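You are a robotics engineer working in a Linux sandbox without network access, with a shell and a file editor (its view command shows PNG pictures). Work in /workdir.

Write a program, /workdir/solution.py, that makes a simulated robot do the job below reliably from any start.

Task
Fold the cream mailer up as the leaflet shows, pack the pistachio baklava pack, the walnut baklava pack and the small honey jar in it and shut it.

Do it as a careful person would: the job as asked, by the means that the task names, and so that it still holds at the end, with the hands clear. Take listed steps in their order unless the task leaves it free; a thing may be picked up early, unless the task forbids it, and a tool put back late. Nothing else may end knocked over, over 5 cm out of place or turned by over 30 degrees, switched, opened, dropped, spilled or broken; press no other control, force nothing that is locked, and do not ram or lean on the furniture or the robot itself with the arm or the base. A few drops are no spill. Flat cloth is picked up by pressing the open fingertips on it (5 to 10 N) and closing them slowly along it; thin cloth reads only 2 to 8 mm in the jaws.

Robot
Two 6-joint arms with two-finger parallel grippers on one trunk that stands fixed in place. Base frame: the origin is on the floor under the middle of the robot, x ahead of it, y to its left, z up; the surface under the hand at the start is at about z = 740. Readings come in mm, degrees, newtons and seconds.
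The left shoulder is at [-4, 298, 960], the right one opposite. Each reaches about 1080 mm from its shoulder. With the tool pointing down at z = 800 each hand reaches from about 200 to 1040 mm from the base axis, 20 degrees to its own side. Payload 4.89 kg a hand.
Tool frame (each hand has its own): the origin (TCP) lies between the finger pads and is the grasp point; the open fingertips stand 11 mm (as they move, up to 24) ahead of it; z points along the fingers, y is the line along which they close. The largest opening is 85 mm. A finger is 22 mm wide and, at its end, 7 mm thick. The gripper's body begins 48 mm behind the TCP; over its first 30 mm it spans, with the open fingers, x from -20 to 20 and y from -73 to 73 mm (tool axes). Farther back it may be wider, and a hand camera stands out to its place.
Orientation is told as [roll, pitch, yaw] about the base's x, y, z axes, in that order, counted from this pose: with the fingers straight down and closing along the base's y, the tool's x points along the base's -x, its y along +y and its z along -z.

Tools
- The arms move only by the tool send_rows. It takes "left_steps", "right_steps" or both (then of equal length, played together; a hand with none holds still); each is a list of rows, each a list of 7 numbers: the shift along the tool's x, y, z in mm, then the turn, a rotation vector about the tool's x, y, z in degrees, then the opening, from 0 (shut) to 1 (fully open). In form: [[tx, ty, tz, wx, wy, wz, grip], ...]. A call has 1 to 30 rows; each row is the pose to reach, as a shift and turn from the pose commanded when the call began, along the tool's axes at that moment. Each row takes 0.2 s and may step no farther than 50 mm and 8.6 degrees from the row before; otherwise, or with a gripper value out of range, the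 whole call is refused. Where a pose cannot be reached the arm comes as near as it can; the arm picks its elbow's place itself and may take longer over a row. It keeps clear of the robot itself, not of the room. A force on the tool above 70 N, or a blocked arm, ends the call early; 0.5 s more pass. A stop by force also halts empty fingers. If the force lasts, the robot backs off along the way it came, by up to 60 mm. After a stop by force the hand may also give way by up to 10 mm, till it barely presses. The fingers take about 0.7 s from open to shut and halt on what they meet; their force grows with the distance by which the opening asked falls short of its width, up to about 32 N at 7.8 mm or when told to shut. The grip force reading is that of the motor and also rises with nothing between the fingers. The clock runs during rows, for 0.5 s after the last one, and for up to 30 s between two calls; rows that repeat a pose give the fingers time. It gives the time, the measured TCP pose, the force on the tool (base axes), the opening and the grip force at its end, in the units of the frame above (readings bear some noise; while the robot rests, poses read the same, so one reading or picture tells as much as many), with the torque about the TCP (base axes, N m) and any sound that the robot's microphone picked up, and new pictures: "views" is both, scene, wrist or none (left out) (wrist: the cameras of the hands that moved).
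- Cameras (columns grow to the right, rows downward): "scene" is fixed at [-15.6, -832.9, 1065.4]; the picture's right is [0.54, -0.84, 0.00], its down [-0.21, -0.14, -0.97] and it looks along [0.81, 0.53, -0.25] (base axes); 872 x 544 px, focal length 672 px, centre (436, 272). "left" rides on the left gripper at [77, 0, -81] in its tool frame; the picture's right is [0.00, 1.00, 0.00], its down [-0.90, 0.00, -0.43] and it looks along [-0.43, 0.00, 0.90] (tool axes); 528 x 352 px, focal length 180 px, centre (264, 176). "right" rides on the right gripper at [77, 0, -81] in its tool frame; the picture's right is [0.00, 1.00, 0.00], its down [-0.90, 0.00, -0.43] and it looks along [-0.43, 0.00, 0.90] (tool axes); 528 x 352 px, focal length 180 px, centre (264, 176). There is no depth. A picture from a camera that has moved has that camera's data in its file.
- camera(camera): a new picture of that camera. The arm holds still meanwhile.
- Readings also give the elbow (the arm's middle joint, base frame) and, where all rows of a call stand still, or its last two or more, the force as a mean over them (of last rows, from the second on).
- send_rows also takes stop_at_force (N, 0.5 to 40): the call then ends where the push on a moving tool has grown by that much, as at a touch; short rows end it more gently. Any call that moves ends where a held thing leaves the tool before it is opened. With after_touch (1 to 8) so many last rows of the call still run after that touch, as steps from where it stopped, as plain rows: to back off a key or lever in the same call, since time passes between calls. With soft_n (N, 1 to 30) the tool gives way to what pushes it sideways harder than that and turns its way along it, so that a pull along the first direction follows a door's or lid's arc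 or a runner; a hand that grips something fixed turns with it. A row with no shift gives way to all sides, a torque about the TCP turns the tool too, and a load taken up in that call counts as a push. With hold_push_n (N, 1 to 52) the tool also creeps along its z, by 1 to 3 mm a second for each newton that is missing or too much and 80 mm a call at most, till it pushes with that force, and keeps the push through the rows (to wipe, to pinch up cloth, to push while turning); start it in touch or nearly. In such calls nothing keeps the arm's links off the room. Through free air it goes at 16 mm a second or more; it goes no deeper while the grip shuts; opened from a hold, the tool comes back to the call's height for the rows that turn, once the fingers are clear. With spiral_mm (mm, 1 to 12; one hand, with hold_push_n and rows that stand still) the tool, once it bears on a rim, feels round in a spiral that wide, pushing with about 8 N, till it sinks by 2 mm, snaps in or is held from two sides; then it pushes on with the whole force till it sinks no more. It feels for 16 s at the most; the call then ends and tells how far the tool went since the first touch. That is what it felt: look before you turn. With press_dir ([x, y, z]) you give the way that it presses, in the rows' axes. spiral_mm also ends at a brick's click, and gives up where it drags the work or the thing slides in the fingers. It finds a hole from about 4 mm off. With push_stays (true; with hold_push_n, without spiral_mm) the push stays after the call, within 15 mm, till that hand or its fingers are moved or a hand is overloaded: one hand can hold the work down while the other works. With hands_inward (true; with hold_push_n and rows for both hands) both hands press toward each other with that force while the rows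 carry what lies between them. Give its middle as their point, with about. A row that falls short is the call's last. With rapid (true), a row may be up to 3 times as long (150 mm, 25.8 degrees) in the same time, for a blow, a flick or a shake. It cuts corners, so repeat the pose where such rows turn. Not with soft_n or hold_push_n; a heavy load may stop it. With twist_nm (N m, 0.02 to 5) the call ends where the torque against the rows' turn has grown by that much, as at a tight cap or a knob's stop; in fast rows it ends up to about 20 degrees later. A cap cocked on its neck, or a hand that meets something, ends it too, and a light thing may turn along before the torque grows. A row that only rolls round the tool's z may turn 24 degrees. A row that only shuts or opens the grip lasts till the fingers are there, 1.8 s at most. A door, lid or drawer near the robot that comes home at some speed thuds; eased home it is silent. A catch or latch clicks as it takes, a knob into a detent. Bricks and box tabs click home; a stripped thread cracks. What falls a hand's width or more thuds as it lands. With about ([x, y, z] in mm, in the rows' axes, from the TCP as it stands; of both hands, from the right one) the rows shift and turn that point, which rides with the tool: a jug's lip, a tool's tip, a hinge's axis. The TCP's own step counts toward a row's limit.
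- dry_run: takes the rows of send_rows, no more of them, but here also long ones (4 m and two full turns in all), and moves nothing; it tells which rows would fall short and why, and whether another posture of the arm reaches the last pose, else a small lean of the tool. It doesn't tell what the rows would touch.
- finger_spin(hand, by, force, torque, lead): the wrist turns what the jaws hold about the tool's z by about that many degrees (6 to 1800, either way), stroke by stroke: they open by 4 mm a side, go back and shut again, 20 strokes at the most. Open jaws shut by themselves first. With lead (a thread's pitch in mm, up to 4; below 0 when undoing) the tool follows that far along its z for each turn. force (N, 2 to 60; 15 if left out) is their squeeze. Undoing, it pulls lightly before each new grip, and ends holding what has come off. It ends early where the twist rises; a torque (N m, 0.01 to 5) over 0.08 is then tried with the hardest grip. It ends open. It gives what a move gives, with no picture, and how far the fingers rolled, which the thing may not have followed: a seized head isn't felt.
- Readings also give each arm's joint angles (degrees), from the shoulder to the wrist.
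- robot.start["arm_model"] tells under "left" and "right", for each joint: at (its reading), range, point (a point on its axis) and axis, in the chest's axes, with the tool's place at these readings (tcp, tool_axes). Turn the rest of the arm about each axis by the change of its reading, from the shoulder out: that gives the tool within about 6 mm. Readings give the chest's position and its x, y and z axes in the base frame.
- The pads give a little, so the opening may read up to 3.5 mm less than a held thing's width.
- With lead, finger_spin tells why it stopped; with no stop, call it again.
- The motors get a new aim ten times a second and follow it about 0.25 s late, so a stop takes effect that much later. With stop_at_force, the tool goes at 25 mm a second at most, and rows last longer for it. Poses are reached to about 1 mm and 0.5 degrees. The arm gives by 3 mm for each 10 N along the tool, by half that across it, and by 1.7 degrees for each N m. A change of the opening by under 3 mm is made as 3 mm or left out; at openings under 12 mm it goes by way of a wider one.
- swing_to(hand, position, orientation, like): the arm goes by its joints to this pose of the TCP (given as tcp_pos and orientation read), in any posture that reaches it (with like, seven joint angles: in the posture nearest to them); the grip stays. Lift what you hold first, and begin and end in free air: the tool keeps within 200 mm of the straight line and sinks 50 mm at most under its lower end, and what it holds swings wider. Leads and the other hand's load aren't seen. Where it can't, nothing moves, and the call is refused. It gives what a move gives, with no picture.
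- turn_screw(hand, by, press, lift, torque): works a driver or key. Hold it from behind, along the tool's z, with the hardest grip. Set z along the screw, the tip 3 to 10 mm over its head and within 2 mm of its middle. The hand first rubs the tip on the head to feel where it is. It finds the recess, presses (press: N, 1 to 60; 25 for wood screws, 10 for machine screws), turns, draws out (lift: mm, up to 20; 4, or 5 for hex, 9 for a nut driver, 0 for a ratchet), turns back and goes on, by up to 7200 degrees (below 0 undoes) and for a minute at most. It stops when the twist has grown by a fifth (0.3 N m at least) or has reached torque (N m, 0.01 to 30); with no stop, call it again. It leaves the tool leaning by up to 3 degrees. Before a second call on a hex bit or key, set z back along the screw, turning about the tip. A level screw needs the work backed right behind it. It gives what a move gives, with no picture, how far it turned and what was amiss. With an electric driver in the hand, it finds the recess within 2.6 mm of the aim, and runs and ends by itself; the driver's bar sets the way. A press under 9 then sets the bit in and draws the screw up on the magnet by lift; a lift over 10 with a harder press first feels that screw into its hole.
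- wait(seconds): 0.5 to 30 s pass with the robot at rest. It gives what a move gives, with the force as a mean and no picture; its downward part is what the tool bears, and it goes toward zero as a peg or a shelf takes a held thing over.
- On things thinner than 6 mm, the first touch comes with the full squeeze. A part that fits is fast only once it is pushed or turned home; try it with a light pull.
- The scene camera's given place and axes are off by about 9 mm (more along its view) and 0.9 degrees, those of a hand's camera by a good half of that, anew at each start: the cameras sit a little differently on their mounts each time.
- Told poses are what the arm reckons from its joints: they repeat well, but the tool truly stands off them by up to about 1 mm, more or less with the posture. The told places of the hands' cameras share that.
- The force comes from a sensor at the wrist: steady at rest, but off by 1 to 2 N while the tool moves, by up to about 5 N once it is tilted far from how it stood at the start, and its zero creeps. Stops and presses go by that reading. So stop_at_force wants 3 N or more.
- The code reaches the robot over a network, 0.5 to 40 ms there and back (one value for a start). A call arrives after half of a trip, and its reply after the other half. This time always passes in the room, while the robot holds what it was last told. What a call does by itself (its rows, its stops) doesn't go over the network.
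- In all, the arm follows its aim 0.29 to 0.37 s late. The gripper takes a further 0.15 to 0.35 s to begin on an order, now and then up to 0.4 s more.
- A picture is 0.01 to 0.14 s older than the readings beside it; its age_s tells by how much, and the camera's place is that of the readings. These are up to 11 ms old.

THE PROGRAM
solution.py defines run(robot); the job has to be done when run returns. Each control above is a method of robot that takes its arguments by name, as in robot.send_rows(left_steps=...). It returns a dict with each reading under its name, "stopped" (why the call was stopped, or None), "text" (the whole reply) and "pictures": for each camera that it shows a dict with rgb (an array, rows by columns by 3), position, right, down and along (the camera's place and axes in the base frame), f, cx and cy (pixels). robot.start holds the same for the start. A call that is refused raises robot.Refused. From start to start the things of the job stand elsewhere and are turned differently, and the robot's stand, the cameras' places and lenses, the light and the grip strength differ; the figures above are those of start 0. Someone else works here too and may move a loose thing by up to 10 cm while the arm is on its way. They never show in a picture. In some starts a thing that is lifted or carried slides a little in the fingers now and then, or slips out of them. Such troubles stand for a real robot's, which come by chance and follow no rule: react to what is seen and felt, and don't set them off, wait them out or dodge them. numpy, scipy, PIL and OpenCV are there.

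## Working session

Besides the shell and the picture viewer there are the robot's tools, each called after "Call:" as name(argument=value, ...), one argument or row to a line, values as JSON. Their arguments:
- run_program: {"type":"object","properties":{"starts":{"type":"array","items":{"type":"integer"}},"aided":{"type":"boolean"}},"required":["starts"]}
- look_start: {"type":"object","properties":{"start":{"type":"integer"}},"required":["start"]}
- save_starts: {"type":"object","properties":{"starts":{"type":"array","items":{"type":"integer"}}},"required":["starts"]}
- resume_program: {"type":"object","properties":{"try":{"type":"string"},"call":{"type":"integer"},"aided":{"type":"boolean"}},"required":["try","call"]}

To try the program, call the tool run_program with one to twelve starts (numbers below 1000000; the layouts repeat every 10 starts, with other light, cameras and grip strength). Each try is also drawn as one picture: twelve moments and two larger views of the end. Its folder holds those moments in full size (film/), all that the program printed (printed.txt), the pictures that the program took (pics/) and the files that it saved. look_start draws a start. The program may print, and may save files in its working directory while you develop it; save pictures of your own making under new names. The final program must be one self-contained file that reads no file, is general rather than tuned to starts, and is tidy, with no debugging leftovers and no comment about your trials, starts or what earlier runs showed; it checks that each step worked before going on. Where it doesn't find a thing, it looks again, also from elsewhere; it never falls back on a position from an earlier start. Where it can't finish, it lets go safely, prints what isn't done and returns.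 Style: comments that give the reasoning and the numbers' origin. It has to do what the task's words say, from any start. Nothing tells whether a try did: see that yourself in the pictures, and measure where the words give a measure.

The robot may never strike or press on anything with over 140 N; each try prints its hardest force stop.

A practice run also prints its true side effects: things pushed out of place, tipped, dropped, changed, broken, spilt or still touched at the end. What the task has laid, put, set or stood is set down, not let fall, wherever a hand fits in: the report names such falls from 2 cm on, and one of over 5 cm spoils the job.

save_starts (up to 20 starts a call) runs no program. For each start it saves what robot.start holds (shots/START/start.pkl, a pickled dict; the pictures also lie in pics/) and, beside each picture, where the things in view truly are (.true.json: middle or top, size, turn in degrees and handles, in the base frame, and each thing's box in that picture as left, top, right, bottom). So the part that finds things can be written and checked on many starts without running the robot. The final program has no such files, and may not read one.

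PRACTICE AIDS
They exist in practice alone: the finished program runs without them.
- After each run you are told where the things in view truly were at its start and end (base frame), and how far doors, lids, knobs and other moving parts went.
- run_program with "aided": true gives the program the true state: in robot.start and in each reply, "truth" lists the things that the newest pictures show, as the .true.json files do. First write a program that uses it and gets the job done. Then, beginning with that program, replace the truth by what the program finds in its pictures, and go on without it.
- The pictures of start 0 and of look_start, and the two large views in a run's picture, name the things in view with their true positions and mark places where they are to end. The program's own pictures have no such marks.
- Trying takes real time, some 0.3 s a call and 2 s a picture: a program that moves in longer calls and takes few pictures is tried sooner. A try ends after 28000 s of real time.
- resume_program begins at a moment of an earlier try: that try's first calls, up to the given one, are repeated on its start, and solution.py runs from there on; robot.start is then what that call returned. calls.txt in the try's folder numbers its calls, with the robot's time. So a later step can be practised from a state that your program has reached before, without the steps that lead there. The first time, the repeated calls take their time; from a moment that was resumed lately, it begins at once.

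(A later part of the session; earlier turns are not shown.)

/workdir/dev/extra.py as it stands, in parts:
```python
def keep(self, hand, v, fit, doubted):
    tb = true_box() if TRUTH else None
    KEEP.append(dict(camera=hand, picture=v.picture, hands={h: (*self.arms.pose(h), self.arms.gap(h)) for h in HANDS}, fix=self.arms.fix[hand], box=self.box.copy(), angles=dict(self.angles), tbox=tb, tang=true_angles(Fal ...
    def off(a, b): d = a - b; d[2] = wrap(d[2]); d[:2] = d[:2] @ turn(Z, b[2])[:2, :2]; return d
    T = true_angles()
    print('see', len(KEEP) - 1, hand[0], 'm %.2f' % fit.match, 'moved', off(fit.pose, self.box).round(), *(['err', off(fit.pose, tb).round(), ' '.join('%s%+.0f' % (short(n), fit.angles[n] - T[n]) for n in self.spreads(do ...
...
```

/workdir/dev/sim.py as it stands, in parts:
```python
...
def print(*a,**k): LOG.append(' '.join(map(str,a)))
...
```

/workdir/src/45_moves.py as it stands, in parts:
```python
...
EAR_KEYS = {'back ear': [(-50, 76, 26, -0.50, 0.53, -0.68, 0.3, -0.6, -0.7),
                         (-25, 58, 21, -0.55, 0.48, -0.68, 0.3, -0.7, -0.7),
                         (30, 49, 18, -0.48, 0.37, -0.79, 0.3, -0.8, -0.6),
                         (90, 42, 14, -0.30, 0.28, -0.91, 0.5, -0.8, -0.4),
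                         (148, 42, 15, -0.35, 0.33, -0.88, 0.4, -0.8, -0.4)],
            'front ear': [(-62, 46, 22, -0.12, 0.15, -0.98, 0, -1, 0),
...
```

```bash
cd /workdir; cat > /tmp/k2.py <<'E'
exec(open('/workdir/dev/load.py').read())
for f in sorted(glob.glob('/workdir/runs/0[56]*/keep.pkl')):
    if f<'/workdir/runs/057': continue
    K=[k for k in pickle.load(open(f,'rb')) if 'fit' in k]
    k=[k for k in K if k['doubted']==('front',)]
    if k:
        k=k[-1]; T=k['tang']; A=k['fit'][1]
        print(f[14:25],'back %.0f'%T['back'],'true',[round(T.get((n,s),np.nan)) for n in EAR_KEYS for s in (1,-1)],'seen',[round(A[n,s]) for n in EAR_KEYS for s in (1,-1)],'lid %.0f'%T['lid'])
E
python3 /tmp/k2.py; cat dev/opt.py | head -70
```

```text
057_start21 back 83 true [-14, -14, -23, -23] seen [-13, -13, -23, -24] lid -8
057_start22 back 81 true [-9, -9, -25, -25] seen [-10, -8, -30, -24] lid -7
057_start24 back 84 true [-14, -14, -28, -28] seen [-13, -12, -25, -28] lid -7
057_start25 back 84 true [-14, -14, -26, -26] seen [-12, -13, -26, -27] lid -7
057_start27 back 83 true [-13, -13, -23, -23] seen [-12, -13, -24, -23] lid -6
057_start29 back 83 true [-13, -13, -17, -17] seen [-12, -12, -22, -27] lid -8
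058_start23 back 84 true [-17, -17, -22, -22] seen [-14, -16, -22, -23] lid -8
058_start28 back 88 true [-26, -26, -27, -27] seen [-18, -25, -25, -28] lid -11
058_start29 back 80 true [-6, -6, -22, -22] seen [-7, -11, -23, -22] lid -0
058_start33 back 87 true [-23, -23, -27, -27] seen [-19, -21, -26, -27] lid -10
058_start36 back 87 true [-21, -21, -25, -25] seen [-18, -17, -26, -24] lid -10
061_start29 back 83 true [-13, -13, -15, -15] seen [-12, -12, -23, -26] lid -7
061_start30 back 87 true [-26, -26, -24, -24] seen [-18, -25, -24, -25] lid -12
061_start31 back 88 true [-27, -27, -24, -24] seen [-18, -25, -24, -25] lid -12
063_start32 back 83 true [-12, -12, -19, -19] seen [-11, -11, -23, -26] lid -6
063_start34 back 88 true [-26, -26, -30, -30] seen [-19, -25, -29, -31] lid -12
063_start35 back 84 true [-14, -14, -29, -29] seen [-12, -13, -28, -30] lid -8
063_start37 back 80 true [-12, -12, -23, -23] seen [-12, -13, -24, -23] lid -6
063_start38 back 87 true [-25, -25, -20, -20] seen [-18, -24, -20, -22] lid -11
063_start39 back 81 true [-10, -10, -24, -24] seen [-10, -12, -25, -24] lid -5
064_start37 back 90 true [-31, -29, -26, -26] seen [-26, -18, -26, -25] lid -12
exec(open('/workdir/dev/load.py').read())
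def _pts(c):
    e=along_outline(c,4)[0]; lo,hi=c.min(0),c.max(0)
    g=np.stack(np.meshgrid(np.arange(lo[0]+4,hi[0],8),np.arange(lo[1]+4,hi[1],8)),-1).reshape(-1,2)
    p=np.vstack([c,e,g[depth_in(c,g)>2]]); return np.c_[p,np.full(len(p),1.5)]
PP={n:_pts(p[3]) for n,p in PANELS.items()}
_cc={}
def cloud(ang,skip=()):
    k=(tuple(sorted((str(a),round(b,1)) for a,b in ang.items())),str(skip))
    if k not in _cc:
        F=placed(ang); N=[n for n in PP if n not in skip]
        _cc[k]=np.vstack([PP[n]@F[n][0].T+F[n][1] for n in N]),[n for n in N for _ in PP[n]]
    return _cc[k]
_gc={}
def parts(gap):
    k=round(gap)
    if k not in _gc:
        P=gripper_parts(k); _gc[k]=tuple(np.array([p[i] for p in P]) for i in range(3))+(np.array([m+(BOX_CORNERS*h)@a.T for m,a,h in P]),)
    return _gc[k]
PN=['pad','back','link','coupler','inner','driver']*2+['palm','palm2','wrist','plug','bracket','camera']
def sdf(P,tcp,R,gap):
    m,a,h,_=parts(gap); L=(P-tcp)@R
    q=abs((L[None]-m[:,None])@a)-h[:,None]
    return np.linalg.norm(np.maximum(q,0),axis=2)+np.minimum(q.max(2),0)      # parts x points
def hand_points(tcp,R,gap):
    m,a,h,c=parts(gap); c=np.concatenate([c,(c+c[:,[1,0,3,2,5,4,7,6]])/2,(c*3+c[:,[1,0,3,2,5,4,7,6]])/4],1); return c.reshape(-1,3)@R.T+tcp
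# stands: box pose in the base frame
CFG={'A':[(600,-308,-135),(680,-227,-135),(692,270,-90),(641,230,-90)],
     'B':[(690,-310,-108),(730,-260,-108),(750,150,-82),(700,150,-82)]}
def arm_terms(hand,cfg,tcp,R):
    M=turn(Z,cfg[2]); p=on_table(cfg,tcp); Rw=M@R; z=Rw[:,2]
    w=p-242*z-SHOULDER[hand]; sw=np.arctan2(w[1],w[0])-np.arcsin(WRIST_SIDE[hand]/max(140,norm(w[:2])))
    sing=np.degrees(np.arccos(abs(z@[-np.sin(sw),np.cos(sw),0])))
    link=wrist_link(hand,p,z)[0]
    f=wrist_link(hand,p,z)[1]; inn=norm([f[0],f[1],max(f[2],0)])+.1*min(f[2],0)
    return stretch(hand,p,Rw) if inn>500 else inn,spin_of(hand,p,Rw),sing,min([q[2]+220 for q in (w,w-100*link) if relative(cfg,q+SHOULDER[hand])[1]>-110]+[300])
def terms(st,cfgs,sides,show=False):
    """st: dict ang,tcp,R,gap,contact(list),other(tcp,R,gap),edge,skip,extra"""
    P,names=cloud(st['ang'],st.get('skip',()))
    if 'tilt' in st: P=(P-[0,st['edge'],0])@turn(X,st['tilt']).T+[0,st['edge'],0]
    if 'extra' in st: P=np.vstack([P,st['extra']]); names=names+['extra']*len(st['extra'])
    tcp,R,gap=st['tcp'],st['R'],st.get('gap',0)
    near=np.flatnonzero(np.linalg.norm(P-(tcp-70*R[:,2]),axis=1)<150); P=P[near]
    r=[0.]*18; txt=''
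    if len(P):
        d=sdf(P,tcp,R,gap)-1.5; req=np.full(len(P),float(st.get('want',9)))
        for c in st.get('contact',[]): req=np.minimum(req,.16*(np.linalg.norm(P-c,axis=1)-20))
        v=req-d; v[:,req<0]=-9; r=list(np.maximum(v.max(1),0)); i,j=np.unravel_index(v.argmax(),v.shape)
        txt='%s/%s %.0f(%.0f)'%(PN[i],names[near[j]],d[i,j],req[j])
    c=parts(gap)[3]@R.T+tcp; E=st.get('edge',-999); dz=c[...,2]; dy=E-c[...,1]
    t=np.where((dz>0)&(dy>0),np.hypot(dz,dy),np.maximum(dz,dy)).min(1); want=np.array([st.get('low',4),st.get('low',4),8,10,10,10]*2+[12]*6)
    r+=list(np.maximum(want-t,0)); txt+=' | table %s %.0f'%(PN[(want-t).argmax()],t[(want-t).argmax()])
    q=hand_points(tcp,R,gap); out=(q[:,1]>-15)&((abs(q[:,0])>225)|((q[:,1]>150)&(abs(q[:,0])>190)))
    h=q[out,2].min() if out.any() else 99; r.append(max(45-h,0)); txt+=' things %.0f'%min(h,99)
    r+=list(st.get('more',[]))
    if 'slope' in st: r.append(max(R[2,2]+np.sin(np.radians(st['slope'])),0)*200)
    if 'other' in st:
        o=sdf(hand_points(*st['other']),tcp,R,gap).min(); o=min(o,sdf(hand_points(tcp,R,gap),*st['other']).min()); r.append(max(25-o,0)*.5); txt+=' | other %.0f'%o
    A=np.array([arm_terms(HAND_OF[s*st.get('hand',1)],c,*mirrored(s,tcp,R)) for s in sides for c in cfgs])
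    r+=list(np.maximum(A[:,0]-790,0)*.3+np.maximum(205-A[:,0],0)*.3)+list(np.maximum(abs(A[:,1])-150,0)*.3)+list(np.maximum(25-A[:,2],0)*.4)+list(np.maximum(105-A[:,3],0)*.2)
    txt+=' | reach %d..%d spin %d..%d sing %d low %d'%(A[:,0].min(),A[:,0].max(),A[:,1].min(),A[:,1].max(),A[:,2].min(),A[:,3].min())
    return txt if show else r
def tune(keys,step,ats,cfg,sides=(1,),free=None,smooth=.04,iters=25,lock=()):
    """keys: rows (at, values..., along, camera); free: {column:(lo,hi)}"""
    keys=np.array(keys,float); R0=[axes_from(k[-6:-3],k[-3:]) for k in keys]; n=len(keys); free=free or {}; cols=list(free)
    def build(x):
        K=keys.copy(); x=x.reshape(n,-1)
        for i in range(n):
            if i not in lock:
                R=R0[i]@cv2.Rodrigues(np.radians(x[i,:3]))[0]; K[i,-6:-3]=R[:,2]; K[i,-3:]=R[:,0]; K[i,cols]+=x[i,3:]
```

```bash
cd /workdir && ls src dev runs | head -150
```

```text
dev:
b1.py
b2.py
cal1.pkl
cal1.py
crop.py
e1.py
e2.py
e3.py
e4.py
e5.py
e6.py
e7.py
ed.py
extra.py
final.py
hooks.py
j1.py
j2.py
keeps.py
lib.py
load.py
mk.py
o1.py
o2.py
o3.py
o4.py
o5.py
o6.py
o7.py
opt.py
rect.py
rect2.py
sheet.py
sil.py
sim.py
steps.sh
t1.py
t10.py
t11.py
t12.py
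t13.py
t14.py
t15.py
t16.py
t17.py
t18.py
t19.py
t2.py
t20.py
t21.py
t22.py
t23.py
t24.py
t25.py
t26.py
t27.py
t28.py
t3.py
t4.py
t5.py
t6.py
t7.py
t8.py
t9.py
tab.py
v1.py
v2.py
v3.py

runs:
002_start8
003_start8
004_start8
005_start8
006_start8
007_start8
008_start8
009_start2
009_start5
009_start8
010_start8
011_start8
012_start8
013_start8
014_start8
015_start8
016_start8
017_start8
018_start8
019_start8
020_start8
021_start8
022_start8
023_start8
024_start8
025_start8
026_start8
027_start8
028_start8
029_start8
030_start8
031_start8
032_start8
033_start8
034_start8
035_start8
036_start8
037_start8
038_start8
039_start8
040_start8
041_start8
042_start8
043_start8
044_start8
045_start0
045_start6
046_start6
047_start6
048_start0
048_start3
048_start6
049_start20
049_start21
049_start22
049_start24
049_start25
049_start26
049_start27
049_start29
051_start24
052_start24
054_start21
054_start22
054_start24
054_start25
054_start27
054_start29
055_start21
056_start21
057_start21
057_start22
057_start24
057_start25
057_start27
057_start29
058_start23
058_start28
058_start29
```

```bash
cd /workdir && cat src/45_moves.py
```

```text
# ---------------------------------------------------------------- the folds, as hand poses
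# All are given for the right hand in the box frame and mirrored for the left. The finger and
# camera directions come from a search for the widest clearance between the hand's boxes and
# the card, within both arms' reach.
#
# A crease springs back by 0.455 of its bend plus 4 degrees (measured by bending and letting
# go), so a wall has to be bent to about 150 degrees to stay upright.

EDGE_Y = -32.0      # the table's edge under the blank: the front wall and a strip hang over it


def on_panel(angles, name, x, y):
    """A point of a panel's outer face (as placed in the flat blank), and the way into the card."""
    R, t = placed(angles)[name]
    return R @ [x, y, 0] + t, R[:, 2]


def pushing(keys, name, angle, angles=None):
    """Hand pose that holds a panel at `angle`; keys: (angle, x, y, fingers, camera)."""
    (x, y), R = between(keys, angle)
    return fingertip_on(*on_panel({**(angles or {}), name: angle}, name, x, y), R), R


def pressing(x, y, R, gap=0.0, height=0.0):
    """Hand pose with the fingertips on the lying card at (x, y), or `height` above it."""
    return fingertip_on(np.array([x, y, CARD + height]), -Z, R, gap), R


def from_front(lean):
    return axes_from(leaning(Y, lean), -Y)


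# A side wall only rolls in between walls that stand at 83 to 91.5 degrees: the ears of a wall
# that leans out jam its top, and a wall that leans in catches its inner layer. These are the
# angles to which the hands go for that; hand and wall give by 9 (front) and 19 (back) of them.
OVERBEND = {'back': 165, 'front': 160}

# The hand slips under the wing like a spatula and works in toward the back wall itself.
BACK_KEYS = [(42, 77, 128, -0.86, -0.25, -0.45, -0.25, -0.52, 0.82),
             (60, 77, 113, -0.87, -0.29, -0.40, -0.03, -0.73, 0.68),
             (90, 76, 106, -0.81, -0.29, -0.51, 0.05, -0.90, 0.43),
             (120, 55, 106, -0.69, -0.33, -0.65, 0.32, -0.94, 0.14),
             (150, 40, 106, -0.60, -0.31, -0.74, 0.54, -0.83, -0.10)]
FRONT_HAND = from_front(47)
FRONT_KEYS = [(angle, -14, y, *FRONT_HAND[:, 2], *FRONT_HAND[:, 0]) for angle, y in ((30, -107), (90, -101))]
FRONT_HOLD = pressing(46, 16, axes_from((-0.48, 0.16, -0.86), (0.22, -0.93, -0.29)))
FLOOR_HOLD = pressing(24, 9, axes_from((-0.38, 0.17, -0.91), (0.75, -0.51, -0.41)))
WALL_KEYS = {'back': BACK_KEYS, 'front': [(a, 55, -103, -0.2, 0.25, -0.95, 0, -1, 0) for a in (0, 1)]}

# The fingertips circle an ear's crease: (angle, radius, height, fingers, camera). They stay low,
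# as a push high up tips the wall until the ear digs into the floor. The ear leads by 17 degrees.
EAR_KEYS = {'back ear': [(-50, 76, 26, -0.50, 0.53, -0.68, 0.3, -0.6, -0.7),
                         (-25, 58, 21, -0.55, 0.48, -0.68, 0.3, -0.7, -0.7),
                         (30, 49, 18, -0.48, 0.37, -0.79, 0.3, -0.8, -0.6),
                         (90, 42, 14, -0.30, 0.28, -0.91, 0.5, -0.8, -0.4),
                         (148, 42, 15, -0.35, 0.33, -0.88, 0.4, -0.8, -0.4)],
            'front ear': [(-62, 46, 22, -0.12, 0.15, -0.98, 0, -1, 0),
                          (0, 42, 16, -0.15, 0.15, -0.98, 0, -1, 0),
                          (90, 42, 14, -0.28, 0.08, -0.96, 0, -1, 0),
                          (148, 42, 14, -0.36, -0.06, -0.93, 0, -1, 0)]}


def round_ear(name, angle):
    (radius, height), R = between(EAR_KEYS[name], angle)
    tips = ([EAR_X, WALL_Y, height] + turn(Z, -angle) @ X * radius) * [1, 1 if name == 'back ear' else -1, 1]
    return tips - tip_ahead(0) * R[:, 2], R


def see_saw(edge_y, tilt):
    """Open fingers astride the table's edge: one tips the blank up, the other lays it down again.

    The overbent lid later meets this hand and is bent back a little, which makes room.
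    """
    tcp, R = pressing(0, -2, turn(Z, 30) @ from_front(58), 85, 0.5)
    return edge_y * Y + turn(X, tilt) @ tcp, turn(X, tilt) @ R


def jaws(inner_x, gap, y, z, lean, yaw=0):
    """Pose and opening with the tip of the inner pad, the one toward the box, at (inner_x, y, z)."""
    R = turn(Z, yaw) @ from_front(lean)
    return np.array([inner_x, y, z]) + turn(Z, yaw) @ X * gap / 2 - tip_ahead(gap) * R[:, 2], R, gap


# One finger lifts the side from under its overhang and bends the top fold over; the other then
# comes down outside the wall and keeps it upright while the jaws shut on both layers.
SIDE_LIFT = [jaws(*row) for row in (
    (152, 85, -49, -32, 50, -22), (152, 85, -49, -8, 50, -22), (151, 85, -49, 6, 50, -22),
    (144, 85, -49, 21, 50, -22), (133, 85, -48, 32, 50, -18), (120, 85, -46, 40, 50, -10), (108, 85, -45, 45, 48))]
SIDE_OVER = [jaws(*row) for row in (
    (108, 85, -41, 75, 43), (106, 85, -35, 110, 36), (91, 85, -32, 114, 33), (77, 85, -28, 111, 30),
    (59, 85, -20, 95, 26), (48, 78, -10, 76, 22), (45, 66, -2, 62, 20))]
SIDE_DOWN = [jaws(*row) for row in (
    (45, 54, 4, 52, 20), (47, 49, 8, 42, 20), (52, 44, 8, 30, 20), (60, 36, 8, 20, 20), (67, 29, 8, 13, 20))]
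SIDE_PINCH = [jaws(80, 14, 8, 13, 20), jaws(89, 0, 8, 13, 20)]
STRIP_PRESS = pressing(86, 0, from_front(20), 0, 64)

WALL_GRIP = jaws(77, 26, -8, 44, 20)


# ---------------------------------------------------------------- packing and shutting, as hand poses

UPRIGHT = {'back': 90, 'front': 90, 'lid': -10,
           **{(name, s): 90 for name in ('front ear', 'back ear', 'outer', 'top', 'inner') for s in (1, -1)}}
WIDTH = {PISTACHIO: 44, WALNUT: 44, JAR: 42}
# The knuckles fit between the side walls only near the middle. So each pack is set down there
# and pushed aside, which leaves the jar a place and the wings 6 mm: (x set down, x pushed to).
PACK_PLACES = {PISTACHIO: (-18, -52), WALNUT: (18, -7)}
# Midway between the second pack and the wing; toward the front, so that the knuckles clear the lid.
JAR_X, JAR_Y = 47, -10


def holding(name, pose, tilt, level=0.0):
    """Base-frame hand pose round a thing; the fingers close along the pose's x and lean toward its y.

    The grip is high on the thing, so that the fingers' links stay above the box's walls.
    """
    R = turn(Z, pose[2]) @ from_front(tilt)
    tips = on_table(pose, [0, 7 * np.sin(np.radians(tilt)), level + (19 if name == JAR else 13)])
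    return tips - tip_ahead(WIDTH[name]) * R[:, 2], R


def nudging(x):
    """Fingers a little apart, flat against the side of a pack whose middle is at x."""
    R = axes_from(leaning(Y, 8), X)
    return np.array([x + 22 + 11, -1, 15]) - tip_ahead(14) * R[:, 2], R, 14


def backstop(point, push, along, camera):
    """Shut fingertips against a wall, to keep the light box from sliding when pushed."""
    R = axes_from(along, camera)
    return fingertip_on(np.array(point), push, R), R


BACK_STOP = backstop([0, WALL_Y + CARD / 2, 45], -Y, (-0.4, -0.22, -0.89), (0.75, 0.65, 0))


def on_wing(wing, lid):
    """Jaws on a wing's upper corner, leaning 15 degrees away from the lid so as to clear the tuck."""
    F, t = placed({'back': 90, 'lid': lid, ('wing', 1): wing})['wing', 1]
    R = F @ axes_from(turn(Z, -15) @ -Y, X)
    return F @ [WING_X + 26, LID_Y + 73, CARD / 2] + t - tip_ahead(0) * R[:, 2], R


# (wing, lid): the wings' roots pass between the side walls once the lid is at 22 degrees.
WING_PATH = [(25, 14), (70, 12), (96, 14), (95, 30), (93, 52)]


def astride_wing(wing, lid):
    """Jaws round the wing where it stands, but already turned as they will grip it: that saves reach."""
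    (tcp, R), turned = on_wing(wing, lid), on_wing(*WING_PATH[0])[1]
    return tcp + tip_ahead(0) * (R[:, 2] - turned[:, 2]), turned


def from_aside(lean):
    """As from the front, but also pointing inward, which suits the far arm's reach."""
    return turn(X, lean) @ turn(Y, 18) @ from_front(0)


def rear_edge_at(point, lean):
    R = from_aside(lean)
    return point - R @ [-11, 0, tip_ahead(0)], R


def on_tuck(lid, tuck, lean, out):
    """The fingertips' rear edge on a spot of the tuck, `out` mm from its crease."""
    return rear_edge_at(on_panel({'back': 90, 'lid': lid, 'tuck': tuck}, 'tuck', 0, TUCK_Y + out)[0], lean)


# A push on the stiff tuck's face only shuts the lid, so the tuck is first bent over the front wall.
TUCK_OVER_WALL = [on_tuck(87, tuck, 10, 42) for tuck in (*range(-24, 69, 6), 50, 35, 20, 0, -25)]
# (lid, tuck): the tuck's edge clears the front wall while the lid is short of 59 degrees.
TUCK_PATH = [(42, 36), (43, 64), (53, 92), (55, 119), (71, 114)]


def tuck_toggle(angles):
    """The fingers' side pushes the tuck's edge toward the lid's hinge, and comes back.

    As in a toggle, that raises the lid and bends the tuck to 119 degrees. The fingertips' places
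    are (y, z); they start 16 mm or more below that edge and pass over the front wall.
    """
    low = on_panel({'back': 90, 'lid': 69, **angles}, 'tuck', 0, 282)[0][2] - 16
    places = [(y, min(z, low)) for y, z in ((-112, 78), (-99, 78), (-87, 62))]
    places += [(-76, 58), (-64, 68), (-34, 69), (-60, 82), (-80, 96), (-95, 100)]
    return [rear_edge_at(np.array([0, y, z]), 3) for y, z in places]


def on_lid(lid, out=95, lean=22, x=20):
    R = from_aside(lean)
    return fingertip_on(*on_panel({'back': 90, 'lid': lid}, 'lid', x, LID_Y + out), R), R


LID_HOLD = on_lid(88, 45, -8, 25)


def finely(path, step):
    """A table of angles with rows put in, so that none changes by more than `step` at a time."""
    path = np.array(path, float)
    return np.vstack([path[:1]] + [np.linspace(a, b, int(np.ceil(abs(b - a).max() / step)) + 1)[1:]
                                   for a, b in zip(path, path[1:])])
```

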